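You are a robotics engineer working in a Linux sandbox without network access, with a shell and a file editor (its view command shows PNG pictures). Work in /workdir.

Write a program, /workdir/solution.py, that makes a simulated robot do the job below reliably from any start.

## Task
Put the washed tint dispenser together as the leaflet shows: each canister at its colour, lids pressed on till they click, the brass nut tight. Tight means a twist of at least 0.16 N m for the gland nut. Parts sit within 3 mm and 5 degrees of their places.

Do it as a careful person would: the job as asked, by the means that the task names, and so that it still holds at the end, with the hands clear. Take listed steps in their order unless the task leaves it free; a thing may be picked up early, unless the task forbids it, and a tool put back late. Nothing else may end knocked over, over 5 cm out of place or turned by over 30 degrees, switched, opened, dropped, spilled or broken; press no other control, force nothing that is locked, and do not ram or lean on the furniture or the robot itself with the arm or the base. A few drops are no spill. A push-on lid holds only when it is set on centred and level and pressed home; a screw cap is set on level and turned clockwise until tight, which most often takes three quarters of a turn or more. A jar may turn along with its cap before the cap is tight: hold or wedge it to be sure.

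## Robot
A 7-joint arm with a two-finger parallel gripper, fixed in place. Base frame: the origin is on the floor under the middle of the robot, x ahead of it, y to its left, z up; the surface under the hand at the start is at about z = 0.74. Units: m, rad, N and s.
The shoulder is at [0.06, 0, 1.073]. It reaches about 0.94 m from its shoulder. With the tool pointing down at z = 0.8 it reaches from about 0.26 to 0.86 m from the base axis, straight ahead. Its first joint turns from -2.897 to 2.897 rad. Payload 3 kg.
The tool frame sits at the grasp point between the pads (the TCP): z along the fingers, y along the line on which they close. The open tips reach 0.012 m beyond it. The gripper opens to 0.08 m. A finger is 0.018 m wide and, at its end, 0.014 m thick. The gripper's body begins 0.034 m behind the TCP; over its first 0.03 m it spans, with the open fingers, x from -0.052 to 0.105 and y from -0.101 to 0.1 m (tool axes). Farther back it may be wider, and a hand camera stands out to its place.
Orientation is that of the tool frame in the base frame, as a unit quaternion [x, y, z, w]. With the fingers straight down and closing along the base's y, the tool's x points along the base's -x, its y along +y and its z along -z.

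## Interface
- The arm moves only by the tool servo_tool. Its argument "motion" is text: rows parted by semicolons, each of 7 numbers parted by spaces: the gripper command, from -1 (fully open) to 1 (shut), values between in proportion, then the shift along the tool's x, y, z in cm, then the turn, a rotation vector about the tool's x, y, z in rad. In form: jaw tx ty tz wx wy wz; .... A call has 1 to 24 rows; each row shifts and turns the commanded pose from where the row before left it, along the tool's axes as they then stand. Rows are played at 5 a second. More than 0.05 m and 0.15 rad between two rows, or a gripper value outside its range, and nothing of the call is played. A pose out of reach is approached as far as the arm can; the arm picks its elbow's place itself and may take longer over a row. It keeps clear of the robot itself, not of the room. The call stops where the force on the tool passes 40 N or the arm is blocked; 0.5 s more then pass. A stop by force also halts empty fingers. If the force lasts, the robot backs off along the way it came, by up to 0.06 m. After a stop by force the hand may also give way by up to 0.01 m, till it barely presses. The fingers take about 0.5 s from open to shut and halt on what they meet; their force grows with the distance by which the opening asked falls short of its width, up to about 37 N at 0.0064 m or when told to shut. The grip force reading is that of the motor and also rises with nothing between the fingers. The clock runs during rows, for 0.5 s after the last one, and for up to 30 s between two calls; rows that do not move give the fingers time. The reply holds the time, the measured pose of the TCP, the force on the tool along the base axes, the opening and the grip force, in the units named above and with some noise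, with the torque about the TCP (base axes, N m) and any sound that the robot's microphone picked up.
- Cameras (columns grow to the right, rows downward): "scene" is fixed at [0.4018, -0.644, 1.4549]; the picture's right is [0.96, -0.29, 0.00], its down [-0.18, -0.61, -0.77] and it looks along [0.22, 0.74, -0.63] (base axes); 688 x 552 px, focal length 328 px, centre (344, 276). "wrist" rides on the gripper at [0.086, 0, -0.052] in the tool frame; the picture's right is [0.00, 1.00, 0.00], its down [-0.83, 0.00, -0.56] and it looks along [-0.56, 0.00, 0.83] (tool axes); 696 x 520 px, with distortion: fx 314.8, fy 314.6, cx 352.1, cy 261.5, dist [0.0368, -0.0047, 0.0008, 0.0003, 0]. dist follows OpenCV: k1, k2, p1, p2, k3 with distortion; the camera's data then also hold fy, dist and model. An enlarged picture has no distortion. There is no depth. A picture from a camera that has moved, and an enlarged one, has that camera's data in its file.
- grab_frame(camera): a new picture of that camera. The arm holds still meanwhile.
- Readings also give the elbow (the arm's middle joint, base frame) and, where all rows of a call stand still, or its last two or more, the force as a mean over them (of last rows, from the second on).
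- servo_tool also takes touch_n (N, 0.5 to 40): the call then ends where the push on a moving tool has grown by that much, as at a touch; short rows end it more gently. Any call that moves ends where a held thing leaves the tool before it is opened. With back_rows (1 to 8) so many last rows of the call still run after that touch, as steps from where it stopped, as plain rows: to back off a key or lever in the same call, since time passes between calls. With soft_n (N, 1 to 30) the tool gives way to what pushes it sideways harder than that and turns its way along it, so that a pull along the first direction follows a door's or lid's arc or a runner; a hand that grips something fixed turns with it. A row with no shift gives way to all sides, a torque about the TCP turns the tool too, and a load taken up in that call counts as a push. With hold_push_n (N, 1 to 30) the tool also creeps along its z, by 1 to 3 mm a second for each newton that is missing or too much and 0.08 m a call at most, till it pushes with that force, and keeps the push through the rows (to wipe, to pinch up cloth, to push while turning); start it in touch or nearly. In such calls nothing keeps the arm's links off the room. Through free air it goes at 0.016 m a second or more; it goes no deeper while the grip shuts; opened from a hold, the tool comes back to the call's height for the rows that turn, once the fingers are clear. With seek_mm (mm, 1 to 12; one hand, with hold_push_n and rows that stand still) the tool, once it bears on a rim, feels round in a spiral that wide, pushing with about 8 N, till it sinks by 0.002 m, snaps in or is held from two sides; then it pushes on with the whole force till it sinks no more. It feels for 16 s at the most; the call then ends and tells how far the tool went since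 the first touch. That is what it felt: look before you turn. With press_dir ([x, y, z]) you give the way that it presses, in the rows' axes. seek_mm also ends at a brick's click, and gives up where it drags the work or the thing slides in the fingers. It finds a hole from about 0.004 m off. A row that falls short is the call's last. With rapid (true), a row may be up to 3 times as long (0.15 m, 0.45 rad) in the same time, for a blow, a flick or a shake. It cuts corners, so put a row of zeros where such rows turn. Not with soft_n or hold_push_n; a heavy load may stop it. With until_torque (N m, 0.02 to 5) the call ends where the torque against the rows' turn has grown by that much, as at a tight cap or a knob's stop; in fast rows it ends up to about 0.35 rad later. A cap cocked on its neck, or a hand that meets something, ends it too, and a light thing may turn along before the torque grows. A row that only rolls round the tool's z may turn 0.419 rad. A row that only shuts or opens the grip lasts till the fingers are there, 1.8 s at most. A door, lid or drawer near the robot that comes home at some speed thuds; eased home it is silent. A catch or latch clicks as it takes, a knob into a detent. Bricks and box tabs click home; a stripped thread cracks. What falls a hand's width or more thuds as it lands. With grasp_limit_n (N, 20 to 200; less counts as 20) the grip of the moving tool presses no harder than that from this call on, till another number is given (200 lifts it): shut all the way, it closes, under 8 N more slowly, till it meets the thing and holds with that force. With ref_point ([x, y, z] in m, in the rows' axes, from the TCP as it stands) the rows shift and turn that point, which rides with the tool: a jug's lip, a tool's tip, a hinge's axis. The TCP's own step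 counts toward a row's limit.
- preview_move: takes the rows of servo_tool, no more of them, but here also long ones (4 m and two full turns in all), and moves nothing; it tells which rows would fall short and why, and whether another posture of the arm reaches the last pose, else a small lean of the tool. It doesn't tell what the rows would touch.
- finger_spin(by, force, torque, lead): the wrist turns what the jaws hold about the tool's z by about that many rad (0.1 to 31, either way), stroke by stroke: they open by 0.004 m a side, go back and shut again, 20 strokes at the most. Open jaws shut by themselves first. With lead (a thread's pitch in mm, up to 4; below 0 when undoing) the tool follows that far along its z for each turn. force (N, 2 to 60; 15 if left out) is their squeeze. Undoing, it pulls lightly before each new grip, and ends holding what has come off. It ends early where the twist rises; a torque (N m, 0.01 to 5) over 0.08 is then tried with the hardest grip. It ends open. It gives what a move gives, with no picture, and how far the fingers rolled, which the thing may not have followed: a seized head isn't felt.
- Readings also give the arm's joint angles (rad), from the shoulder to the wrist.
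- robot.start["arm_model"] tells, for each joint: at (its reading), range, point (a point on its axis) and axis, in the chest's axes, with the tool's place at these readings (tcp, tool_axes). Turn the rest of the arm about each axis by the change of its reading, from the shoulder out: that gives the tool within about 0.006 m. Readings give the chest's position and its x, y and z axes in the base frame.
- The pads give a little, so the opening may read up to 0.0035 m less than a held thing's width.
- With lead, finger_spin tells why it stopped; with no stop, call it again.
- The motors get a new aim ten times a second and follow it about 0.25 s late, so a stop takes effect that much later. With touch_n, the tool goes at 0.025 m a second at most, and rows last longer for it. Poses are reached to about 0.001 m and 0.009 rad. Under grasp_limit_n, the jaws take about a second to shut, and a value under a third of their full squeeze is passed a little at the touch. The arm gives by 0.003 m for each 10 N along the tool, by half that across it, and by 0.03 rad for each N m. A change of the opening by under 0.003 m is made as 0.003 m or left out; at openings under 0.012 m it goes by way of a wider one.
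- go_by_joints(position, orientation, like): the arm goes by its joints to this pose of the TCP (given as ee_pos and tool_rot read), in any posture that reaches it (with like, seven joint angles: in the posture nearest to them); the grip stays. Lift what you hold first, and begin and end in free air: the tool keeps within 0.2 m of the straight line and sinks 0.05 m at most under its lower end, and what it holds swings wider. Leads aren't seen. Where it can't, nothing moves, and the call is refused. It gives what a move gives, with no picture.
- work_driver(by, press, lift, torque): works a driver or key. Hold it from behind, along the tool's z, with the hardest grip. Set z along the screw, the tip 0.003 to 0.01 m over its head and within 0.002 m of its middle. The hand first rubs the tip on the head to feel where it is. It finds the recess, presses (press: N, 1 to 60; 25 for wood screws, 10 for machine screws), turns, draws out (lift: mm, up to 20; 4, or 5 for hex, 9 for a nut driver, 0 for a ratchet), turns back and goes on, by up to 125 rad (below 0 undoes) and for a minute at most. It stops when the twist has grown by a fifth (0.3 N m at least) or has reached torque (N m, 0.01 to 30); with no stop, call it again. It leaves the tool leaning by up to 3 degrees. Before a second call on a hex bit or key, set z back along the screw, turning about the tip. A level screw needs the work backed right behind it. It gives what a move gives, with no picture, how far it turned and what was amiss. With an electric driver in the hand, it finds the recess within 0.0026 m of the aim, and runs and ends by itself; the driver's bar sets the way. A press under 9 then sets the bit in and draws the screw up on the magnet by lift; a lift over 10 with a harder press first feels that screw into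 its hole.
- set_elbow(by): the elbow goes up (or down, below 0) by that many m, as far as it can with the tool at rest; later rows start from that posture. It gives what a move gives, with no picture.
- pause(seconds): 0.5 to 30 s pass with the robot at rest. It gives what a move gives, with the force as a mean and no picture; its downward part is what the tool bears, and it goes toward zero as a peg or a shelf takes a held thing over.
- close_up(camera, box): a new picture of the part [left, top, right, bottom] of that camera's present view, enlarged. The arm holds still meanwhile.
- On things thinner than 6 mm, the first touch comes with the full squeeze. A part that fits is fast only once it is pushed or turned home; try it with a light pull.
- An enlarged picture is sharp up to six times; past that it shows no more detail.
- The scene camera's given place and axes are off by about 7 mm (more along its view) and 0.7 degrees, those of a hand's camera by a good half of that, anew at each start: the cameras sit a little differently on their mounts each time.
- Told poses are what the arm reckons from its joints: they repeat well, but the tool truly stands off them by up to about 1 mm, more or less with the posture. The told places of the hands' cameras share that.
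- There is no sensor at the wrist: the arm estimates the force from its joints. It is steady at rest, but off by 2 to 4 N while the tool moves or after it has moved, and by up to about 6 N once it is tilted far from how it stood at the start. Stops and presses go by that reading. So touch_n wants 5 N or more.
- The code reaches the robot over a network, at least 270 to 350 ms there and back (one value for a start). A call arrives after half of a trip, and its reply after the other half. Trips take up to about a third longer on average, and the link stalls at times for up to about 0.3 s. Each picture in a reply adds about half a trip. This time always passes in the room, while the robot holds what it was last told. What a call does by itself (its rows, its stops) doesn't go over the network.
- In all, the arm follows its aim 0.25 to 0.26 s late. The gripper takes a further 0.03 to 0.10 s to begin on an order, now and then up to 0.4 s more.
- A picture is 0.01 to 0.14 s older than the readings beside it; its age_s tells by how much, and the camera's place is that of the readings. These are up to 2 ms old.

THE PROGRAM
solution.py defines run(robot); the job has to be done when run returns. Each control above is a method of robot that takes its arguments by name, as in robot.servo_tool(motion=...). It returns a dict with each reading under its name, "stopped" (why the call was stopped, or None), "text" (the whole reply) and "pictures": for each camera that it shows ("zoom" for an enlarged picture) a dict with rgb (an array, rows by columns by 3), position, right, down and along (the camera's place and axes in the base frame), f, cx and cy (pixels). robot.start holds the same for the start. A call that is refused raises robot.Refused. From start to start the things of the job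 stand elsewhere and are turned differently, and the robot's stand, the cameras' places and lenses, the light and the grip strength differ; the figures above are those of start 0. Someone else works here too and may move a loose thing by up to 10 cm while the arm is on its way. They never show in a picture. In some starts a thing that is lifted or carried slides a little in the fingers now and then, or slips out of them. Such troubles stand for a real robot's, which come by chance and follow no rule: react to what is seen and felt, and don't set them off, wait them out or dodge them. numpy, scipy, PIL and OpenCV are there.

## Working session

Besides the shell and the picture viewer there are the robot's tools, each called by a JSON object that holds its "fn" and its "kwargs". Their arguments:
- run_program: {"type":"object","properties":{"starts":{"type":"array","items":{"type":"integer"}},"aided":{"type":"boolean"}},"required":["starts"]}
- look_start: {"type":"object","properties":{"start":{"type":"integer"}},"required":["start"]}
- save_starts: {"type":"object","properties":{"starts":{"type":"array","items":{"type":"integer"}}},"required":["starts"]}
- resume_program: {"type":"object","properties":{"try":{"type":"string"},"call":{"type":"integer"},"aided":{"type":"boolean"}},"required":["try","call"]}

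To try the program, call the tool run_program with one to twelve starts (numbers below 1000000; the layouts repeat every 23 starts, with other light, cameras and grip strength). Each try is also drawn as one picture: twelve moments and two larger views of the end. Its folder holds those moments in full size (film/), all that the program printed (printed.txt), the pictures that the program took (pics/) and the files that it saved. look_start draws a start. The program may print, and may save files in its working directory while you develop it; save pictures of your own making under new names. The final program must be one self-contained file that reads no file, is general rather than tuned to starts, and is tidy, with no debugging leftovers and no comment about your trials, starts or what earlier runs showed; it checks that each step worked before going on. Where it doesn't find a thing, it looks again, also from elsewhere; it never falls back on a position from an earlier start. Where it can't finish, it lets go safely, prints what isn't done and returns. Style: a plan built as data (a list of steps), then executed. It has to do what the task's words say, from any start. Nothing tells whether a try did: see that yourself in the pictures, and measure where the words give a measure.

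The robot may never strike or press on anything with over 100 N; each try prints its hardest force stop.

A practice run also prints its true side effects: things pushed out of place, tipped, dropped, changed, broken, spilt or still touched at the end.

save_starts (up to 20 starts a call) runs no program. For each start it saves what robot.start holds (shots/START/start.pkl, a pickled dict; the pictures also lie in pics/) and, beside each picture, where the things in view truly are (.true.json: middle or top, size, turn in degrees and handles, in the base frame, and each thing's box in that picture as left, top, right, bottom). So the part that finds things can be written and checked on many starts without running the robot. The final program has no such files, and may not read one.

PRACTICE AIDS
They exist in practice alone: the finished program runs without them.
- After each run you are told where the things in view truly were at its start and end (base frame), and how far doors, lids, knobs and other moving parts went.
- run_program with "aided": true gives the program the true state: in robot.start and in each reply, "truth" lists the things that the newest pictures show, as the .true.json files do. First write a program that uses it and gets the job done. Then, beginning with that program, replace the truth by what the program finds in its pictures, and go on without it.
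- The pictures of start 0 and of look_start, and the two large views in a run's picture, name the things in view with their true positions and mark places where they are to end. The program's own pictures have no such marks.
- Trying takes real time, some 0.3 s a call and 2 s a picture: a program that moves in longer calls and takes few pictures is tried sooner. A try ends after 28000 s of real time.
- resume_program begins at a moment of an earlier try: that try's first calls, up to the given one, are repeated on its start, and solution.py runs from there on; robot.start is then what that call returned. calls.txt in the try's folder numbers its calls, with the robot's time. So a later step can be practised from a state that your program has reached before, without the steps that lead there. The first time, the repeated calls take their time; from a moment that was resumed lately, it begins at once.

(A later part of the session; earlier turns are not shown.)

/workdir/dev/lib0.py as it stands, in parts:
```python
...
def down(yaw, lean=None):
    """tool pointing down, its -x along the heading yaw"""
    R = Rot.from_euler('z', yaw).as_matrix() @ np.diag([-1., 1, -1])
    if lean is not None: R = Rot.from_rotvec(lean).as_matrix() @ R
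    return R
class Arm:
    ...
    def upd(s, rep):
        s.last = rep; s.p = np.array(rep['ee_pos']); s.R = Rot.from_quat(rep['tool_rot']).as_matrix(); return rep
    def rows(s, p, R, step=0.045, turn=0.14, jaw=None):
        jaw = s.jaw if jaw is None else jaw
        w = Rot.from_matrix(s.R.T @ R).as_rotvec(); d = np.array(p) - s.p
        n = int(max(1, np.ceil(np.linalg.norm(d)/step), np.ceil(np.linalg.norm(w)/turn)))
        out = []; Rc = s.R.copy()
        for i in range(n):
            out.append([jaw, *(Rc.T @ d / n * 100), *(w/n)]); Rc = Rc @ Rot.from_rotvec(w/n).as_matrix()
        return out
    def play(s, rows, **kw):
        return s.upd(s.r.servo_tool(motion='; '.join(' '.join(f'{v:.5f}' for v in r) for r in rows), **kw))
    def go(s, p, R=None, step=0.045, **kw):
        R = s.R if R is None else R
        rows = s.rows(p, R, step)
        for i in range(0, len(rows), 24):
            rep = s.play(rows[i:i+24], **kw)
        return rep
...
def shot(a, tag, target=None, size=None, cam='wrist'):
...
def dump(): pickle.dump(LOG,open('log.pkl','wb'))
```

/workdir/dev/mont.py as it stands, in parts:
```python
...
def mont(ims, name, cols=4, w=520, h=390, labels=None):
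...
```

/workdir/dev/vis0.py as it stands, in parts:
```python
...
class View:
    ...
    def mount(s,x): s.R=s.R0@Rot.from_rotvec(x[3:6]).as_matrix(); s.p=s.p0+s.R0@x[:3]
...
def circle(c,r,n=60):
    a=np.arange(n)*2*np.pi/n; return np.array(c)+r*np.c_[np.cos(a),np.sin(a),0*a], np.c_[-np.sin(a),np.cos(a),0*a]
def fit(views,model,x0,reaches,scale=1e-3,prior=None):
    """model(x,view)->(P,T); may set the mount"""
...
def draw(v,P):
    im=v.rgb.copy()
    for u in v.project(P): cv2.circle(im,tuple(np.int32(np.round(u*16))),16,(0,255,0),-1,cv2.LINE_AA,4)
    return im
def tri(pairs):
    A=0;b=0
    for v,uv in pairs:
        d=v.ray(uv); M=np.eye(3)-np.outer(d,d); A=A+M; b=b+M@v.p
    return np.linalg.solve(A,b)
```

View /workdir/pics/a.png

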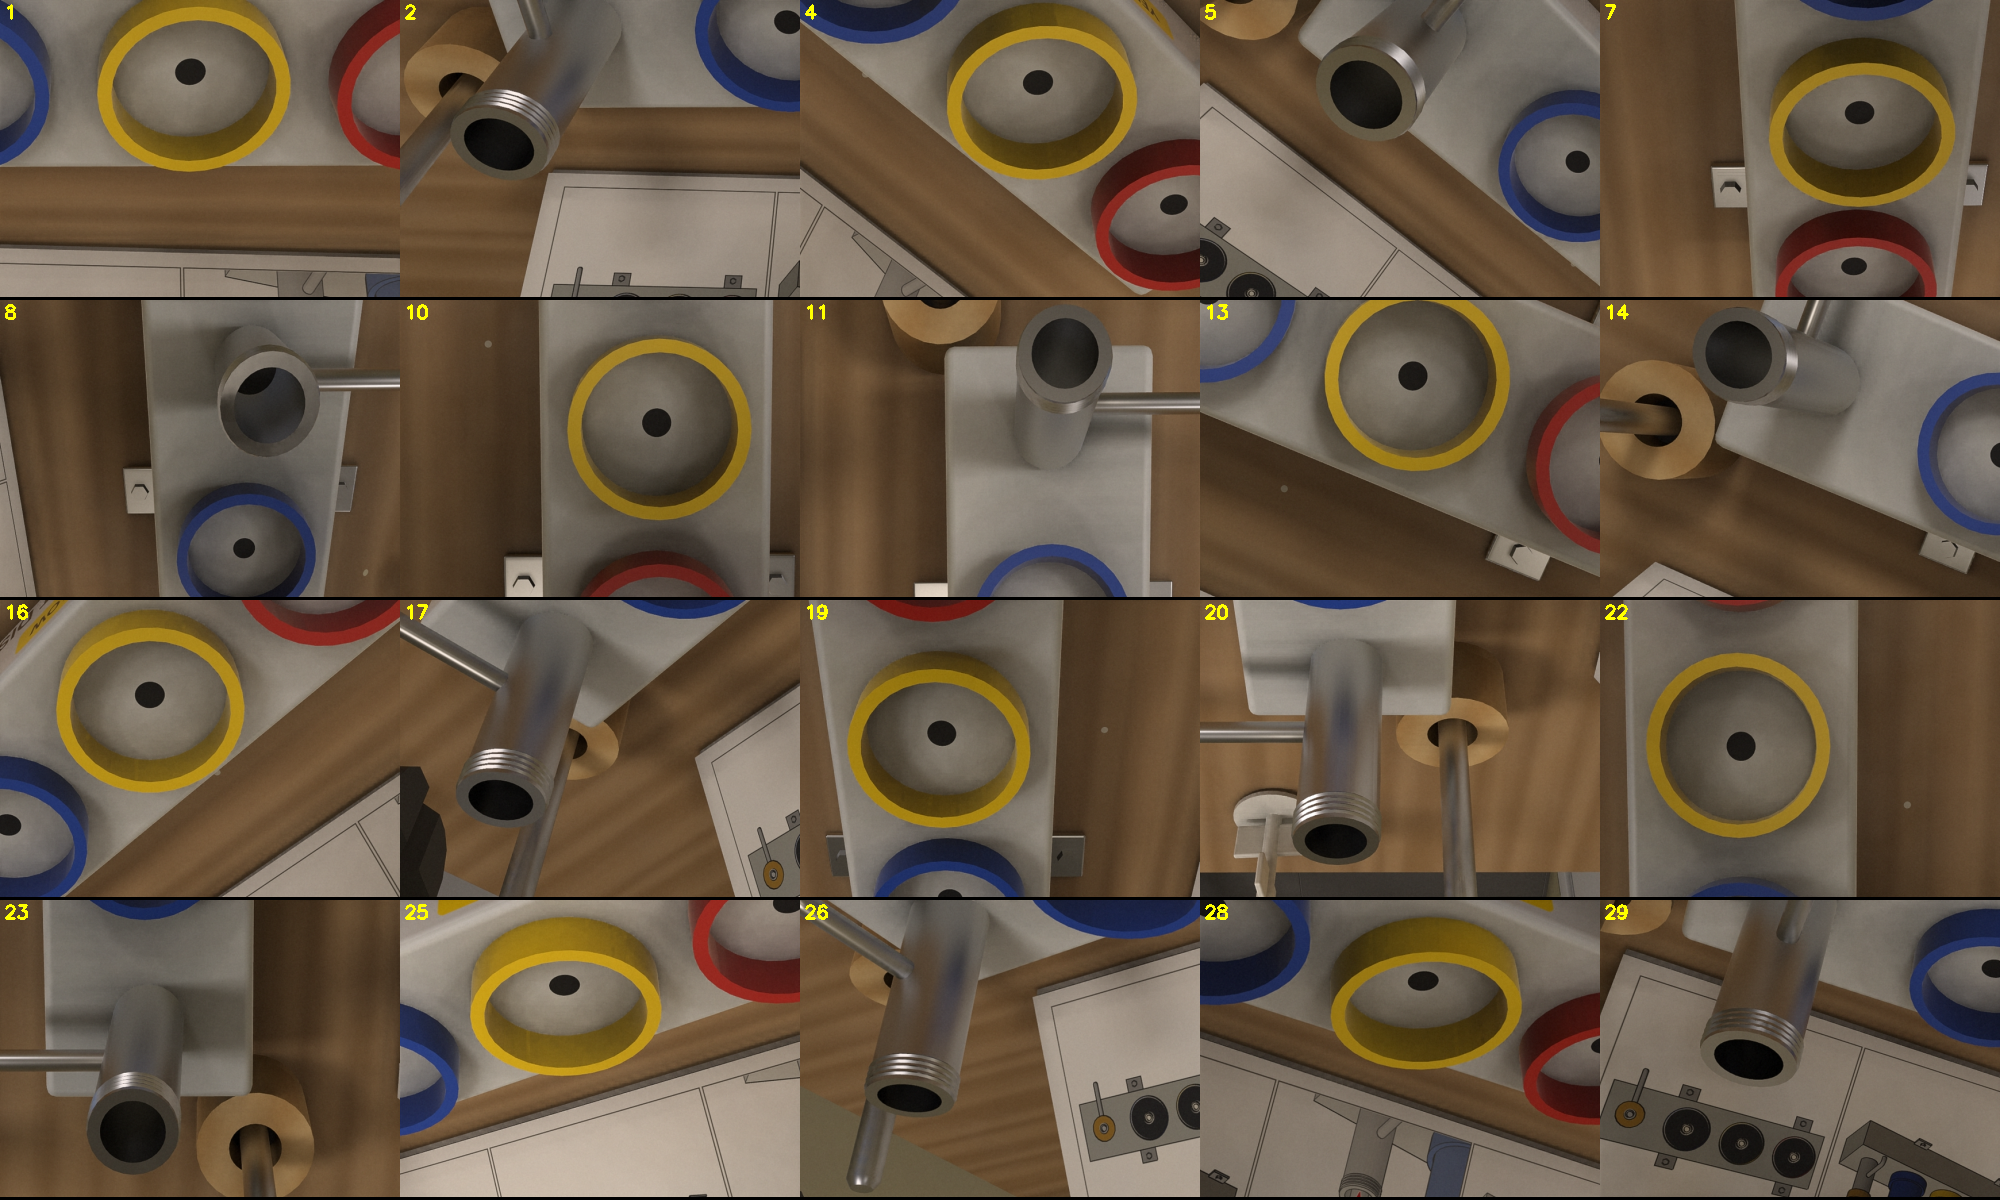

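```bash
cd /workdir; cat > dev/m2.py <<'EOF'
import sys,pickle; sys.path.insert(0,'dev')
import vis0
from vis0 import *; from mont import *
L=pickle.load(open('runs/005_start1/log.pkl','rb'))
X=np.array([1.6695,2.6751,3.5217,-6.1564,-2.7771,7.2358])/1000
V={i:View(l[2]) for i,l in enumerate(L)}
for v in V.values(): v.mount(X)
k=696/400
D=tri([(V[1],np.array([190,71])*k),(V[7],np.array([259,112])*k),(V[10],np.array([256,122])*k),(V[19],np.array([141,133])*k)])
Bt=tri([(V[2],np.array([99,143])*k),(V[8],np.array([269,104])*k),(V[11],np.array([265,52])*k),(V[23],np.array([132,232])*k)])
print(D,Bt)
Z=[V[i] for i in range(1,30,3)]; Z2=[V[i] for i in range(2,30,3)]; F=[V[i] for i in range(0,30,3)]
x,e=fit(Z,lambda x,v:circle(x[:3],x[3],30),[*D,0.005],[2,1,0.5]); print('dot',x,e); D=x[:3]
y,e=fit(Z2,lambda x,v:circle(x[:3],x[3],30),[*Bt,0.010],[2,1,0.5]); print('bore',y,e)
cat=lambda *a:(np.vstack([q[0] for q in a]),np.vstack([q[1] for q in a]))
for off in (0,0.5):
  vis0.OFF=off
  def m(x,v):
    v.mount(x[:6])
    return circle(x[6:9],x[9],30) if v in Z else circle(x[10:13],x[13],30)
  z,e=fit(Z+Z2,m,[*X,*x,*y],[1,0.5,0.5]); print(off,z*1000,e)
  def m(x,v):
    v.mount(x[:6]); u=np.array([np.cos(x[10]),np.sin(x[10]),0])*x[11]
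    return cat(*[circle(x[6:9]+k*u,x[9],16) for k in (-1,0,1)])
  w,e=fit(F,m,[*X,*x,np.pi/2,0.075],[3,2,1,0.5,0.5]); print(off,'full',w*1000,e)
for v in V.values(): v.mount(z[:6])
for v in Z:
    q,e=fit([v],lambda x,v:circle([*x,z[8]],z[9],30),z[6:8],[0.5,0.5]); print((q-z[6:8])*1000,e)
x,e=fit(Z,lambda x,v:cat(circle(x[:3],x[3]),circle(x[:3],x[4])),[*z[6:8],z[8]+0.015,0.0265,0.031],[1.5,1,0.5,0.3]); print('ring',x*1000,e)
x,e=fit(Z2,lambda x,v:circle(x[:3],x[3]),[*z[10:13],0.0135],[1.,0.5,0.3]); print('barrel outer',x*1000,e)
def part(name,ids,model,x0,re=[2,1,0.5,0.3]):
    x,e=fit([V[i] for i in ids],model,x0,re); print(name,x*1000,e); return [draw(V[i],model(x,V[i])[0]) for i in ids]
def near(c,r,v,n=20):
    d=v.p-np.array(c); a=np.arctan2(d[1],d[0])+np.linspace(-1.2,1.2,n); return np.array(c)+r*np.c_[np.cos(a),np.sin(a),0*a], np.c_[-np.sin(a),np.cos(a),0*a]
def sides(c,r,z0,z1,v,n=12):
    d=v.p[:2]-np.array(c[:2]); a=np.arctan2(d[1],d[0]); b=np.arccos(min(1,r/np.linalg.norm(d)))
    P=np.array([[c[0]+r*np.cos(a+s*b),c[1]+r*np.sin(a+s*b),z] for s in (-1,1) for z in np.linspace(z0,z1,n)]); return P,np.tile([0,0,1.],(2*n,1))
ims=part('can',[31,33,35,37],lambda x,v:cat(circle(x[:3],x[3]),circle(x[:3],x[4])),[0.555,-0.062,0.815,0.025,0.022],[1.2,1,0.5,0.3])
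ims+=part('lid',[39,41,43,45],lambda x,v:cat(circle(x[:3],x[3]),circle(x[:3],x[4],30)),[0.442,-0.195,0.753,0.0285,0.0075])
ims+=part('nut',[47,49,51,53],lambda x,v:cat(circle(x[:3],x[3]),circle(x[:3],x[4],30)),[0.601,-0.149,0.754,0.018,0.007])
ims+=part('paddle',[57,59,61],lambda x,v:cat(circle(x[:3],x[3]),sides(x,x[4],0.805,0.84,v),circle([*x[:2],x[5]],x[6],16),sides(x,x[7],0.785,0.795,v,5)),[0.527,-0.257,0.743,0.021,0.006,0.848,0.0035,0.004],[1,1,0.5,0.3])
ims+=part('plunger',[63,65,67,69],lambda x,v:cat(circle(x[:3],x[3]),circle(x[:3],x[4],30),sides([x[8],x[9]],x[5],0.80,0.85,v),circle([*x[8:10],x[6]],x[7],16)),[0.757,-0.325,0.77,0.024,0.0105,0.0055,0.857,0.0035,0.757,-0.325],[1,1,0.5,0.3])
mont(ims,'pics/a.png',5,400,300)
EOF
python3 dev/m2.py
```

```text
[ 0.7153 -0.1134  0.7865] [ 0.7145 -0.2628  0.8564]
dot [ 0.7153 -0.1133  0.787   0.0049] 0.12721101339332608
bore [ 0.7146 -0.2622  0.857   0.0097] 0.15318843153708755
0 [   1.1981    2.3583    1.73     -6.2588   -1.5992    8.4765  715.0946 -113.2675  786.5275    4.9594  714.36   -263.3449  856.6505    9.7667] 0.0785208021104941
0 full [   0.484     2.8705    4.7844   -5.4847    1.5597    4.0477  715.2061 -113.6316  786.2795    4.445  1570.935    74.8011] 0.13137106971226353
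0.5 [   1.1337    2.2856    1.6249   -6.1848   -1.6945    8.3793  715.0872 -113.2614  786.521     4.9615  714.3622 -263.3992  856.667     9.7719] 0.07872904910554061
0.5 full [   0.3266    2.8384    5.3321   -4.0439    0.522     4.3223  715.2426 -113.6693  786.3189    4.4451 1570.7056   74.67  ] 0.13253372966901367
[-0.0328 -0.0786] 0.005656891491244658
[-0.3338 -0.0006] 0.006840804364765005
[-0.1428 -0.3469] 0.010179844569015217
[ 0.2836 -0.2115] 0.004744396189266378
[0.0122 0.0842] 0.0059756310307738985
[0.0075 0.2549] 0.006983126745193583
[0.1651 0.5774] 0.009164652347887953
[-0.0197 -0.0042] 0.011826709966173337
[ 0.0529 -0.0833] 0.009740651474325231
[0.1751 0.2484] 0.00809943963524988
ring [ 715.0964 -113.2483  800.3056   25.7706   30.1846] 0.12256219717947665
barrel outer [ 714.3502 -263.3892  856.6722   13.5954] 0.07411313835566602
can [555.6146 -61.9464 816.3187  25.1723  22.235 ] 0.10257972594902298
lid [ 442.5423 -194.7818  753.6992   28.7077    7.7943] 0.0996466327299604
nut [ 601.3958 -149.2061  754.6336   17.9365    7.0685] 0.08312082990831425
paddle [ 527.2109 -257.2246  743.8545   21.0208    6.2146  849.12      3.8075    4.0841] 0.08985246095674294
plunger [ 756.948  -325.6331  770.8564   24.1653   10.745     6.0059  858.6192    4.0821  756.779  -325.6312] 0.07191678029319988
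```

View /workdir/pics/a.png

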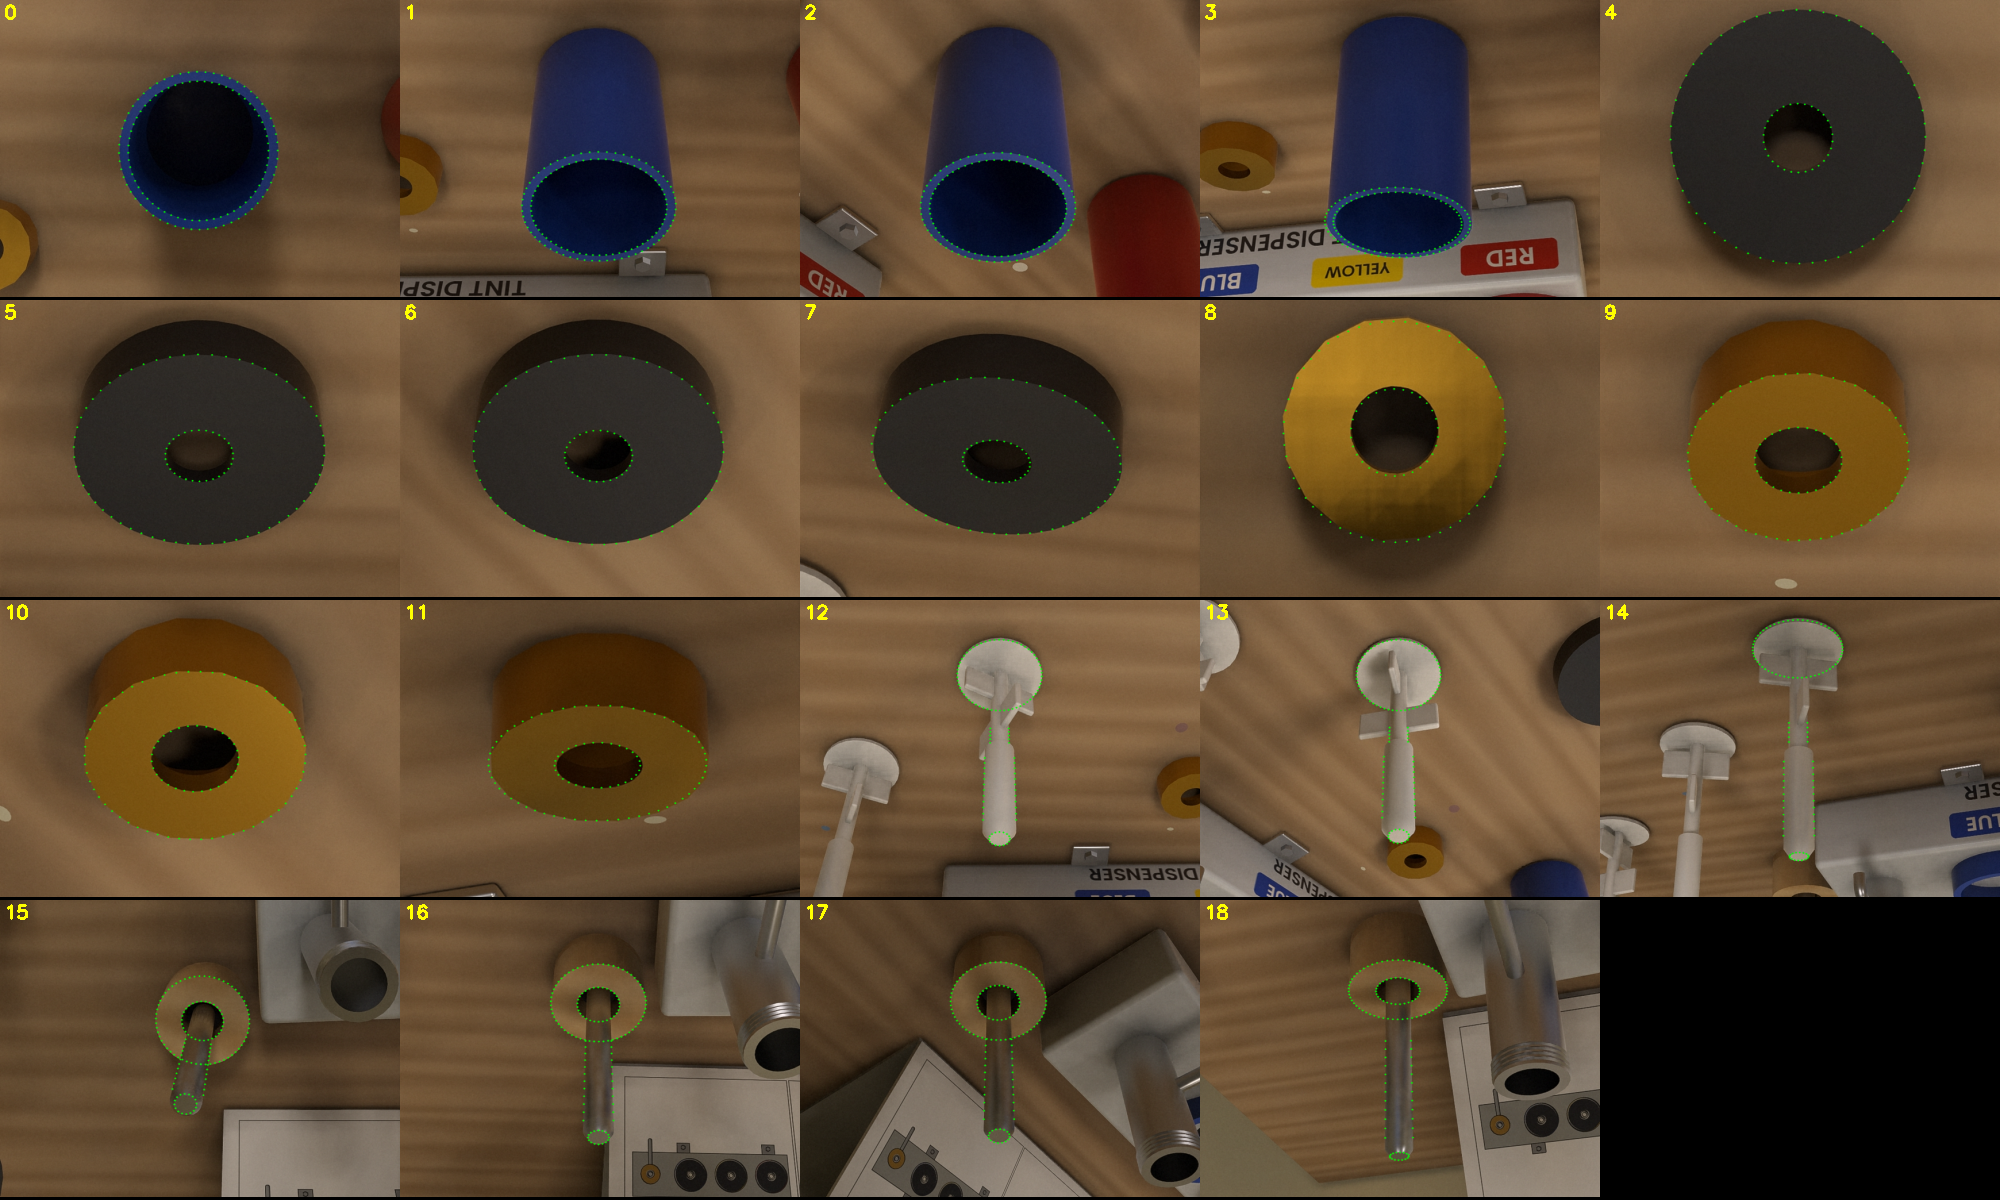

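```bash
cd /workdir; cat > dev/e3.py <<'EOF'
def run(robot):
    a = Arm(robot)
    def st(tag,rep,goal=None):
        print(tag,'t',rep['time'],(a.p-goal)*1000 if goal is not None else a.p,Rot.from_matrix(a.R@Rg.T).as_rotvec()*1000,rep['force'],rep['ft_torque'],rep['gripper_width'],rep['gripper_force'],rep['stopped'])
    G=np.array([0.715,-0.113,0.95]); Rg=down(1.0)
    st('go',a.go(G,Rg),G)
    for i in range(2): st('pause',a.upd(robot.pause(seconds=0.5)),G)
    for i in range(3): st('zero',a.play([[-1,0,0,0,0,0,0]]),G)
    for i in range(4): st('fix',a.go(G,Rg),G)
    for i in range(4):
        G=G+[0.0003,0,0]; st('x.3',a.play([[-1,*(a.R.T@[0.03,0,0]),0,0,0]]),G)
    for i in range(4):
        G=G+[0,-0.0003,0]; st('y.3',a.play([[-1,*(a.R.T@[0,-0.03,0]),0,0,0]]),G)
    for i in range(2): st('fix',a.go(G,Rg),G)
    for i in range(5):
        G=G+[0,0,-0.01]; st('down',a.go(G,Rg,step=0.004),G)
    for i in range(3):
        G=G+[0,0,0.01]; st('up touch',a.go(G,Rg,step=0.004,touch_n=6),G)
    print(a.last['text'])
    for j in (-0.5,0,0.5,0.6,0.7,1,-1):
        a.jaw=j; st(f'jaw{j}',a.play([[j,0,0,0,0,0,0]]),G)
    r=robot.preview_move(motion='-1 -30 0 0 0 0 0; -1 0 0 0 0 0 1'); print(r)
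    r=robot.preview_move(motion='-1 3 0 0 0 0 0; -1 0 0 0 0 0 1'); print(r)
    r=robot.preview_move(motion='-1 3 0 0 0 0 0; -1 0 0 0 0 0 3; -1 0 0 0 0 0 2'); print(r)
    G=np.array([0.45,0.1,0.95]); Rg=down(0)
    st('go',a.go(G,Rg),G)
    for i in range(3): st('fix',a.go(G,Rg),G)
    G=np.array([0.6,-0.1,0.95]); Rg=down(0.5)
    st('go slow',a.play(a.rows(G,Rg,0.02)+[[-1,0,0,0,0,0,0]]*2),G)
    for i in range(3): st('fix',a.go(G,Rg),G)
    G=np.array([0.45,0.1,0.95]); Rg=down(0)
    st('go slow',a.play(a.rows(G,Rg,0.02)+[[-1,0,0,0,0,0,0]]*2),G)
    for i in range(3): st('zero',a.play([[-1,0,0,0,0,0,0]]),G)
EOF
cat dev/lib0.py dev/e3.py > solution.py
```

```text
(no output)
```

{"fn": "run_program", "kwargs": {"starts": [1]}}

```text
start 1: the program ran to its end; ended at 68 s after 50 calls; force stops 0; side effects: none; picture: runs/006_start1/film.png
truly, at the start (base frame, m): red tint canister middle [0.551, 0.039, 0.777], turned -52.0 degrees; stirring paddle middle [0.588, -0.335, 0.794], turned -113.0 degrees; yellow tint canister middle [0.728, 0.082, 0.777], turned -104.0 degrees; stirring paddle middle [0.527, -0.257, 0.794], turned 62.0 degrees; blue tint canister middle [0.555, -0.062, 0.777], turned 73.0 degrees; stirring paddle middle [0.67, -0.43, 0.794], turned -175.0 degrees; pump plunger middle [0.757, -0.325, 0.801], turned -68.0 degrees; canister lid middle [0.48, 0.145, 0.746], turned -160.0 degrees; canister lid middle [0.45, -0.027, 0.746], turned 160.0 degrees; canister lid middle [0.442, -0.195, 0.746], turned -152.0 degrees; gland nut middle [0.601, -0.149, 0.747], turned 105.0 degrees
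truly, at the end (base frame, m): red tint canister middle [0.551, 0.039, 0.777], turned -52.0 degrees; stirring paddle middle [0.588, -0.335, 0.794], turned -113.0 degrees; yellow tint canister middle [0.728, 0.082, 0.777], turned -104.0 degrees; stirring paddle middle [0.527, -0.257, 0.794], turned 62.0 degrees; blue tint canister middle [0.555, -0.062, 0.777], turned 73.0 degrees; stirring paddle middle [0.67, -0.43, 0.794], turned -175.0 degrees; pump plunger middle [0.757, -0.325, 0.801], turned -68.0 degrees; canister lid middle [0.48, 0.145, 0.746], turned -160.0 degrees; canister lid middle [0.45, -0.027, 0.746], turned 160.0 degrees; canister lid middle [0.442, -0.195, 0.746], turned -152.0 degrees; gland nut middle [0.601, -0.149, 0.747], turned 105.0 degrees; short post middle [0.54, 0.255, 0.783], turned -90.0 degrees; short post middle [0.6, 0.255, 0.783], turned -90.0 degrees; long post middle [0.66, 0.255, 0.811], turned -90.0 degrees; post holder middle [0.63, 0.255, 0.75], turned -90.0 degrees; long post middle [0.72, 0.255, 0.811], turned -90.0 degrees
09, -0.15] 0.0158 0.1 None
jaw0.7 t 43.6 [ 0.3  0.3 -0.2] [-0.9588  1.755  -5.6159] [-0.9, 1.4, -1.0] [-0.22, -0.08, -0.14] 0.0119 0.0 None
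jaw1 t 44.9 [ 0.3  0.3 -0.2] [-0.9588  1.755  -5.6159] [-0.9, 1.4, -0.9] [-0.2, -0.08, -0.15] 0.0 28.0 None
jaw-1 t 46.3 [ 0.3  0.3 -0.2] [-0.9588  1.755  -5.6159] [-0.9, 1.3, -1.0] [-0.2, -0.08, -0.14] 0.0799 0.1 None
{'stopped': None, 'text': 'would fall short: row 1, 2 (row 1: the arm is stretched; short by 0.041 m and 0.0 rad; no clear posture reaches the last pose from here; it does with the tool turned by [0.367, -0.367, 0.0] rad about the base axes)', 'would fall short': 'row 1, 2 (row 1: the arm is stretched; short by 0.041 m and 0.0 rad; no clear posture reaches the last pose from here; it does with the tool turned by [0.367, -0.367, 0.0] rad about the base axes)', 'pictures': {}}
{'stopped': None, 'text': 'every row is in reach', 'every row is in reach': '', 'pictures': {}}
{'stopped': None, 'text': 'would fall short: row 3 (row 3: joint 7 at its end (1 is at the shoulder); short by 0.002 m and 1.047 rad; another posture of the arm reaches the last pose)', 'would fall short': 'row 3 (row 3: joint 7 at its end (1 is at the shoulder); short by 0.002 m and 1.047 rad; another posture of the arm reaches the last pose)', 'pictures': {}}
go t 50.1 [-0.9 -1.2  0.5] [-2.  2.  2.] [0.6, 0.9, -1.5] [-0.13, 0.26, -0.06] 0.0799 0.1 None
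fix t 51.1 [0.5 0.5 0.7] [-2.  2.  2.] [-0.4, -0.7, -1.4] [-0.13, 0.06, 0.0] 0.0799 0.1 None
fix t 52.4 [ 0.3  0.6 -0.4] [-2.  2.  2.] [0.3, 0.7, -1.6] [-0.18, 0.19, 0.03] 0.0799 0.1 None
fix t 53.6 [-0.7 -0.5 -0.3] [ 6.      0.     -7.9999] [0.7, 1.4, -2.3] [-0.15, 0.14, -0.14] 0.0799 0.1 None
go slow t 57.4 [1.7 0.7 0.4] [-1.9383 -0.4949  5.4835] [-0.7, 1.4, -1.9] [-0.17, 0.14, 0.06] 0.0799 0.1 None
fix t 58.4 [-0.8 -0.1  0.7] [-1.9369 -0.4946  3.048 ] [0.1, 1.2, -1.7] [-0.15, 0.1, -0.04] 0.0799 0.1 None
fix t 59.5 [ 0.4 -0.4 -0.4] [-1.9388 -0.4951 -4.7042] [-0.2, 1.5, -2.8] [-0.11, -0.04, 0.07] 0.0799 0.0 None
fix t 60.6 [0.2 0.1 0.3] [ 4.8641 -2.8854  1.1114] [-1.5, 1.5, -1.7] [-0.19, -0.1, -0.04] 0.0799 0.1 None
go slow t 64.5 [0.1 0.9 0.3] [-2.  4. -2.] [-0.4, 1.2, 0.2] [-0.12, 0.04, -0.05] 0.0799 0.0 None
zero t 65.5 [0.1 0.8 0.2] [-2.  4. -2.] [-0.4, 1.3, 0.3] [-0.13, 0.04, -0.05] 0.0799 0.1 None
zero t 66.6 [0.1 0.8 0.2] [-2.  4. -2.] [-0.4, 1.2, 0.2] [-0.12, 0.04, -0.05] 0.0799 0.0 None
zero t 67.7 [0.1 0.8 0.2] [-2.  4. -2.] [-0.3, 1.2, 0.2] [-0.11, 0.04, -0.05] 0.0799 0.1 None
```

```bash
cd /workdir; cat $(ls -d runs/* | tail -1)/printed.txt
```

```text
go t 3.9 [ 0.  -0.5  1. ] [-1.755  -0.9588 -5.6159] [1.8, -0.1, -0.1] [-0.06, 0.39, -0.08] 0.0799 0.1 None
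pause t 5.2 [ 0.  -0.5  0.8] [-1.755  -0.9588 -5.6159] [1.7, 0.0, 0.0] [-0.06, 0.37, -0.09] 0.0799 0.0 None
pause t 6.5 [ 0.  -0.5  0.8] [-1.755  -0.9588 -5.6159] [1.7, -0.1, -0.1] [-0.06, 0.38, -0.08] 0.0799 0.2 None
zero t 8.4 [ 0.  -0.2 -0.4] [-1.755  -0.9588 -5.6159] [1.4, -0.8, -0.5] [0.08, 0.22, 0.04] 0.0799 0.0 None
zero t 9.4 [ 0.  -0.2 -0.2] [-1.755  -0.9588 -5.6159] [1.4, -0.7, -0.6] [0.09, 0.22, 0.04] 0.0799 0.2 None
zero t 10.5 [ 0.  -0.2 -0.3] [-1.755  -0.9588 -5.6159] [1.3, -0.8, -0.6] [0.1, 0.22, 0.05] 0.0799 0.1 None
fix t 11.6 [-0.1 -0.4  0.7] [-1.7547 -0.9586  3.3212] [-0.2, 1.7, -0.7] [-0.17, 0.18, -0.04] 0.0799 0.1 None
fix t 12.7 [ 0.1  0.9 -0.7] [-1.7554 -0.959   6.037 ] [-0.5, 1.2, -0.3] [-0.14, 0.04, -0.07] 0.0799 0.1 None
fix t 13.7 [ 0.2 -0.5  0.8] [ 8.775   4.7938 -5.6158] [-0.2, 2.1, -0.8] [-0.16, 0.0, -0.02] 0.0799 0.1 None
fix t 14.7 [-0.1 -0.3 -0.2] [-1.755  -0.9588 -5.6159] [0.3, 1.8, -0.6] [-0.37, 0.11, -0.08] 0.0799 0.0 None
x.3 t 15.8 [-0.4  0.1 -0.3] [-2.7125  0.7959 -3.859 ] [0.1, 1.8, -0.2] [-0.32, 0.1, -0.03] 0.0799 0.1 None
x.3 t 16.8 [ 0.2  0.2 -0.7] [-2.7125  0.7959 -3.859 ] [0.2, 1.0, -0.1] [-0.26, 0.06, 0.0] 0.0799 0.0 None
x.3 t 17.9 [ 0.   0.1 -0.4] [-2.7125  0.7959 -3.859 ] [0.2, 1.1, -0.1] [-0.27, 0.07, 0.0] 0.0799 0.0 None
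x.3 t 18.9 [-0.3  0.2 -0.5] [-2.7125  0.7959 -3.859 ] [0.2, 1.1, 0.0] [-0.28, 0.06, 0.01] 0.0799 0.1 None
y.3 t 19.9 [-0.3  0.5 -0.5] [-2.7125  0.7959 -3.859 ] [0.1, 1.1, 0.0] [-0.26, 0.05, 0.0] 0.0799 0.1 None
y.3 t 21.0 [ 0.6 -0.7 -0.8] [-2.7125  0.7959 -3.859 ] [-0.7, 1.5, -1.0] [-0.32, -0.02, 0.0] 0.0799 0.1 None
y.3 t 22.1 [ 0.2  0.3 -0.5] [-2.7125  0.7959 -3.859 ] [0.5, 1.3, -1.9] [-0.25, 0.06, -0.05] 0.0799 0.1 None
y.3 t 23.3 [ 0.  -0.3 -0.2] [-1.755  -0.9588 -5.6159] [0.9, 0.9, -1.7] [-0.15, 0.16, -0.05] 0.0799 0.1 None
fix t 24.3 [ 0.  -0.3 -0.2] [-1.7554 -0.959   6.037 ] [0.4, 1.0, -1.0] [-0.09, 0.14, 0.01] 0.0799 0.2 None
fix t 25.4 [ 0.2  0.9 -0.4] [-1.7554 -0.959   6.037 ] [0.6, 1.2, -2.2] [-0.19, 0.17, 0.02] 0.0799 0.0 None
down t 26.9 [ 0.5 -0.3  0.3] [-1.755  -0.9588 -5.6159] [0.0, 2.0, -1.4] [-0.27, 0.08, 0.06] 0.0799 0.1 None
down t 28.4 [-0.5  0.2  0.1] [ 5.4297 -1.5931 -2.9032] [0.5, 1.7, -1.2] [-0.15, 0.05, 0.04] 0.0799 0.0 None
down t 29.8 [-0.3 -0.   0.2] [-1.7547 -0.9586  3.3212] [-0.7, 1.2, -0.4] [-0.12, 0.09, 0.09] 0.0799 0.1 None
down t 31.3 [ 0.2 -0.4 -0.7] [-1.7547 -0.9586  3.3212] [0.9, 0.7, -1.9] [-0.12, 0.1, 0.04] 0.0799 0.1 None
down t 32.8 [0.6 0.1 0.1] [-0.325   8.9376 -5.6158] [-0.2, 1.0, -0.7] [-0.2, 0.1, -0.05] 0.0799 0.0 None
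up touch t 34.2 [-1.1 -0.2  0.6] [ 7.1814 -0.6336  3.3212] [1.1, 2.1, -0.3] [-0.32, 0.21, -0.07] 0.0799 0.1 None
up touch t 35.8 [ 0.8  0.3 -0.2] [-2.3883 -8.14    3.3212] [1.1, 2.1, -1.4] [-0.25, 0.19, -0.09] 0.0799 0.1 None
up touch t 37.2 [ 0.2  0.3 -0.2] [-0.9588  1.755  -5.6159] [-0.9, 1.5, -1.0] [-0.22, -0.09, -0.15] 0.0799 0.0 None
time: 37.2
ee_pos: [0.7164, -0.1139, 0.9298]
tool_rot: [-0.477, 0.879, 0.0, -0.001]
force: [-0.9, 1.5, -1.0]
ft_torque: [-0.22, -0.09, -0.15]
gripper_width: 0.0799
gripper_force: 0.0
joint angles: [-0.456, 0.531, 0.325, 1.726, -0.208, 0.92, -1.04]
elbow: [0.276, -0.0761, 1.3058]
joints allow a turn about the tool's z of: [3.316, -2.967]
chest position: [0.0, -0.0002, 1.073]
chest axes: [[1.0, 0.0, 0.0], [0.0, 1.0, 0.0], [0.0, 0.0, 1.0]]
jaw-0.5 t 38.5 [ 0.3  0.3 -0.2] [-0.9588  1.755  -5.6159] [-1.0, 1.4, -1.0] [-0.21, -0.08, -0.15] 0.0601 0.1 None
jaw0 t 39.8 [ 0.3  0.3 -0.2] [-0.9588  1.755  -5.6159] [-0.9, 1.4, -1.0] [-0.21, -0.09, -0.13] 0.0399 0.1 None
jaw0.5 t 41.0 [ 0.3  0.3 -0.2] [-0.9588  1.755  -5.6159] [-0.9, 1.4, -1.0] [-0.21, -0.08, -0.14] 0.0201 0.1 None
jaw0.6 t 42.3 [ 0.3  0.3 -0.2] [-0.9588  1.755  -5.6159] [-0.9, 1.4, -1.0] [-0.21, -0.09, -0.15] 0.0158 0.1 None
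jaw0.7 t 43.6 [ 0.3  0.3 -0.2] [-0.9588  1.755  -5.6159] [-0.9, 1.4, -1.0] [-0.22, -0.08, -0.14] 0.0119 0.0 None
jaw1 t 44.9 [ 0.3  0.3 -0.2] [-0.9588  1.755  -5.6159] [-0.9, 1.4, -0.9] [-0.2, -0.08, -0.15] 0.0 28.0 None
jaw-1 t 46.3 [ 0.3  0.3 -0.2] [-0.9588  1.755  -5.6159] [-0.9, 1.3, -1.0] [-0.2, -0.08, -0.14] 0.0799 0.1 None
{'stopped': None, 'text': 'would fall short: row 1, 2 (row 1: the arm is stretched; short by 0.041 m and 0.0 rad; no clear posture reaches the last pose from here; it does with the tool turned by [0.367, -0.367, 0.0] rad about the base axes)', 'would fall short': 'row 1, 2 (row 1: the arm is stretched; short by 0.041 m and 0.0 rad; no clear posture reaches the last pose from here; it does with the tool turned by [0.367, -0.367, 0.0] rad about the base axes)', 'pictures': {}}
{'stopped': None, 'text': 'every row is in reach', 'every row is in reach': '', 'pictures': {}}
{'stopped': None, 'text': 'would fall short: row 3 (row 3: joint 7 at its end (1 is at the shoulder); short by 0.002 m and 1.047 rad; another posture of the arm reaches the last pose)', 'would fall short': 'row 3 (row 3: joint 7 at its end (1 is at the shoulder); short by 0.002 m and 1.047 rad; another posture of the arm reaches the last pose)', 'pictures': {}}
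go t 50.1 [-0.9 -1.2  0.5] [-2.  2.  2.] [0.6, 0.9, -1.5] [-0.13, 0.26, -0.06] 0.0799 0.1 None
fix t 51.1 [0.5 0.5 0.7] [-2.  2.  2.] [-0.4, -0.7, -1.4] [-0.13, 0.06, 0.0] 0.0799 0.1 None
fix t 52.4 [ 0.3  0.6 -0.4] [-2.  2.  2.] [0.3, 0.7, -1.6] [-0.18, 0.19, 0.03] 0.0799 0.1 None
fix t 53.6 [-0.7 -0.5 -0.3] [ 6.      0.     -7.9999] [0.7, 1.4, -2.3] [-0.15, 0.14, -0.14] 0.0799 0.1 None
go slow t 57.4 [1.7 0.7 0.4] [-1.9383 -0.4949  5.4835] [-0.7, 1.4, -1.9] [-0.17, 0.14, 0.06] 0.0799 0.1 None
fix t 58.4 [-0.8 -0.1  0.7] [-1.9369 -0.4946  3.048 ] [0.1, 1.2, -1.7] [-0.15, 0.1, -0.04] 0.0799 0.1 None
fix t 59.5 [ 0.4 -0.4 -0.4] [-1.9388 -0.4951 -4.7042] [-0.2, 1.5, -2.8] [-0.11, -0.04, 0.07] 0.0799 0.0 None
fix t 60.6 [0.2 0.1 0.3] [ 4.8641 -2.8854  1.1114] [-1.5, 1.5, -1.7] [-0.19, -0.1, -0.04] 0.0799 0.1 None
go slow t 64.5 [0.1 0.9 0.3] [-2.  4. -2.] [-0.4, 1.2, 0.2] [-0.12, 0.04, -0.05] 0.0799 0.0 None
zero t 65.5 [0.1 0.8 0.2] [-2.  4. -2.] [-0.4, 1.3, 0.3] [-0.13, 0.04, -0.05] 0.0799 0.1 None
zero t 66.6 [0.1 0.8 0.2] [-2.  4. -2.] [-0.4, 1.2, 0.2] [-0.12, 0.04, -0.05] 0.0799 0.0 None
zero t 67.7 [0.1 0.8 0.2] [-2.  4. -2.] [-0.3, 1.2, 0.2] [-0.11, 0.04, -0.05] 0.0799 0.1 None
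```

```bash
cd /workdir; cat >> dev/lib0.py <<'EOF'
class Arm2(Arm):
    def __init__(s,robot):
        super().__init__(robot); s.cp=s.p.copy(); s.cR=s.R.copy()
    def rows(s,p,R,step=0.04,turn=0.14,jaw=None):
        a,b=s.p,s.R; s.p,s.R=s.cp,s.cR; r=super().rows(p,R,step,turn,jaw); s.p,s.R=a,b; return r
    def go(s,p,R=None,step=0.04,**kw):
        R=s.cR if R is None else R; rows=s.rows(p,R,step)
        for i in range(0,len(rows),24):
            rep=s.play(rows[i:i+24],**kw)
            if rep['stopped']: break
        s.cp,s.cR=np.array(p,float),R
        if rep['stopped']: s.cp=s.p.copy()
        return rep
    def grip(s,w,**kw):
        s.jaw=1-2*w/0.08; return s.play([[s.jaw,0,0,0,0,0,0]]*2,**kw)
    def push(s,n,rows=3,**kw):
        rep=s.play([[s.jaw,0,0,0,0,0,0]]*rows,hold_push_n=n,**kw); s.cp=s.p.copy(); return rep
def say(tag,rep):
    std=('stopped','text','time','ee_pos','tool_rot','force','ft_torque','gripper_width','gripper_force','joint angles','elbow',"joints allow a turn about the tool's z of",'chest position','chest axes','truth','pictures')
    print(tag,rep['time'],rep['ee_pos'],'F',rep['force'],'T',rep['ft_torque'],'w',rep['gripper_width'],rep['gripper_force'],rep['stopped'],{k:v for k,v in rep.items() if k not in std})
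def truth(a,name):
    rep=a.r.grab_frame(camera='scene')
    for t in rep.get('truth',[]):
        if name in t['name']: print('   ',t)
EOF
cat > dev/e4.py <<'EOF'
def run(robot):
    a = Arm2(robot)
    blue=np.array([0.7147,-0.1883]); barrel=np.array([0.7144,-0.2634])
    def pick(xy,z,yaw,w,name):
        a.go([*a.cp[:2],1.03]); a.go([*xy,1.03],down(yaw)); a.grip(w)
        a.go([*xy,z+0.07]); shot(a,name+'_pre',[*xy,z-0.02],0.11)
        say('down',a.go([*xy,z],step=0.02)); shot(a,name+'_at'); say('grip',a.grip(0)); shot(a,name+'_gripped')
        say('lift',a.go([*xy,1.03])); shot(a,name+'_held',[*xy,1.0],0.09)
    def hover(xy,z,yaw,name):
        a.go([*xy,1.03],down(yaw)); say('hover',a.go([*xy,z],step=0.02)); shot(a,name+'_hover',[*xy,z-0.03],0.09)
    def release(w,name):
        say('open',a.grip(w)); a.go(a.cp+[0,0,0.08],step=0.02); shot(a,name+'_done',a.cp-[0,0,0.09],0.1); truth(a,name)
    pick([0.5556,-0.0619],0.803,0,0.075,'blue')
    hover(blue,0.803+0.059+0.004,0,'blue')
    say('seek',a.push(10,seek_mm=3)); release(0.06,'blue')
    pick([0.5272,-0.2572],0.832,0,0.05,'paddle')
    hover(blue,0.832+0.12+0.004,0,'paddle')
    say('seek',a.push(8,seek_mm=3)); shot(a,'paddle_in'); release(0.04,'paddle')
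    pick([0.4425,-0.1948],0.756,0,0.08,'lid')
    hover(blue,0.756+0.157+0.004,0.8,'lid')
    say('lower',a.go([*blue,0.756+0.12+0.004],step=0.01,touch_n=6)); shot(a,'lid_low',[*blue,0.87],0.07)
    say('seek',a.push(15,seek_mm=3)); shot(a,'lid_in',[*blue,0.87],0.07); release(0.07,'lid')
    pick([0.7568,-0.3256],0.842,0,0.04,'plunger')
    hover(barrel,0.842+0.11+0.004,0,'plunger')
    say('seek',a.push(10,seek_mm=3)); shot(a,'plunger_in'); release(0.04,'plunger')
    dump()
EOF
cat dev/lib0.py dev/e4.py > solution.py
```

```text
(no output)
```

{"fn": "run_program", "kwargs": {"starts": [1], "aided": true}}

```text
start 1: the program ran to its end; ended at 162 s after 99 calls; force stops 0; side effects: none; picture: runs/007_start1/film.png
truly, at the start (base frame, m): red tint canister middle [0.551, 0.039, 0.777], turned -52.0 degrees; stirring paddle middle [0.588, -0.335, 0.794], turned -113.0 degrees; yellow tint canister middle [0.728, 0.082, 0.777], turned -104.0 degrees; stirring paddle middle [0.527, -0.257, 0.794], turned 62.0 degrees; blue tint canister middle [0.555, -0.062, 0.777], turned 73.0 degrees; stirring paddle middle [0.67, -0.43, 0.794], turned -175.0 degrees; pump plunger middle [0.757, -0.325, 0.801], turned -68.0 degrees; canister lid middle [0.48, 0.145, 0.746], turned -160.0 degrees; canister lid middle [0.45, -0.027, 0.746], turned 160.0 degrees; canister lid middle [0.442, -0.195, 0.746], turned -152.0 degrees; gland nut middle [0.601, -0.149, 0.747], turned 105.0 degrees
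truly, at the end (base frame, m): red tint canister middle [0.551, 0.039, 0.777], turned -52.0 degrees; stirring paddle middle [0.588, -0.335, 0.794], turned -113.0 degrees; yellow tint canister middle [0.728, 0.082, 0.777], turned -104.0 degrees; stirring paddle middle [0.715, -0.188, 0.844], turned 57.0 degrees; blue tint canister middle [0.714, -0.188, 0.822], turned 69.0 degrees; stirring paddle middle [0.67, -0.43, 0.794], turned -175.0 degrees; pump plunger middle [0.714, -0.263, 0.868], turned -66.0 degrees; canister lid middle [0.48, 0.145, 0.746], turned -160.0 degrees; canister lid middle [0.45, -0.027, 0.746], turned 160.0 degrees; canister lid middle [0.715, -0.188, 0.859], turned -109.0 degrees; gland nut middle [0.601, -0.149, 0.747], turned 105.0 degrees; plunger holder middle [0.757, -0.324, 0.755], turned -67.0 degrees; leaflet middle [0.925, -0.112, 0.873], turned -92.0 degrees
one {}
hover 112.0 [0.7151, -0.1885, 0.9129] F [0.6, 1.0, -0.2] T [-0.16, 0.09, 0.04] w 0.0561 35.9 None {}
lower 115.5 [0.7151, -0.1885, 0.8762] F [-0.4, 2.5, -1.2] T [-0.28, -0.03, 0.11] w 0.0561 36.1 None {}
seek 119.4 [0.7139, -0.1894, 0.8685] F [0.6, 1.9, 1.0] T [-0.2, 0.06, -0.09] w 0.0561 35.6 stopped in row 3: it sank and bears again, or is held from two sides; the commanded pose is now the measured one {'mean force': [-0.18, 1.38, 5.39], 'the tool went since the first touch': [-0.0013, -0.0009, -0.006], 'stopped in row 3': 'it sank and bears again, or is held from two sides; the commanded pose is now the measured one'}
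open 121.9 [0.7142, -0.1896, 0.8673] F [0.6, 1.3, -0.8] T [-0.27, 0.1, -0.01] w 0.07 0.0 None {'mean force': [0.75, 1.58, -0.27]}
    {'name': 'canister lid', 'centre': [0.48, 0.145, 0.746], 'size': [0.057, 0.057, 0.013], 'yaw': -160.0, 'tilt': 0, 'foot_top_z': [0.74, 0.753]}
    {'name': 'canister lid', 'centre': [0.45, -0.027, 0.746], 'size': [0.057, 0.057, 0.013], 'yaw': 160.0, 'tilt': 0, 'foot_top_z': [0.74, 0.753]}
    {'name': 'canister lid', 'centre': [0.715, -0.188, 0.859], 'size': [0.057, 0.057, 0.013], 'yaw': -109.0, 'tilt': 0, 'foot_top_z': [0.852, 0.865]}
down 134.6 [0.7578, -0.3245, 0.8389] F [0.3, 1.3, -0.8] T [-0.22, 0.02, 0.05] w 0.0399 0.0 None {}
grip 136.6 [0.7575, -0.3249, 0.8389] F [-0.1, 0.8, -0.9] T [-0.17, 0.0, 0.06] w 0.0116 35.7 None {'mean force': [0.06, 0.84, -0.81]}
lift 138.9 [0.7576, -0.3281, 1.0264] F [-0.2, 2.2, -2.9] T [-0.24, 0.05, -0.01] w 0.0119 36.0 None {}
hover 143.0 [0.7147, -0.2654, 0.9537] F [-0.3, 1.3, -1.6] T [-0.06, 0.12, 0.05] w 0.0119 36.2 None {}
seek 156.6 [0.7118, -0.2636, 0.9048] F [0.9, 1.2, -0.8] T [-0.09, 0.22, 0.21] w 0.0119 35.8 stopped in row 3: it sank and bears again, or is held from two sides; the commanded pose is now the measured one {'mean force': [0.39, 1.58, 4.22], 'the tool went since the first touch': [-0.0037, 0.0007, -0.0033], 'stopped in row 3': 'it sank and bears again, or is held from two sides; the commanded pose is now the measured one'}
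open 158.5 [0.7119, -0.2637, 0.9047] F [0.4, 1.5, -1.9] T [-0.07, 0.13, 0.14] w 0.0399 0.0 None {'mean force': [0.53, 1.45, -1.83]}
    {'name': 'pump plunger', 'centre': [0.714, -0.263, 0.868], 'size': [0.018, 0.018, 0.112], 'yaw': -66.0, 'tilt': 3, 'foot_top_z': [0.811, 0.924]}
    {'name': 'plunger holder', 'centre': [0.757, -0.324, 0.755], 'size': [0.048, 0.048, 0.03], 'yaw': -67.0, 'tilt': 0, 'foot_top_z': [0.74, 0.77]}
```

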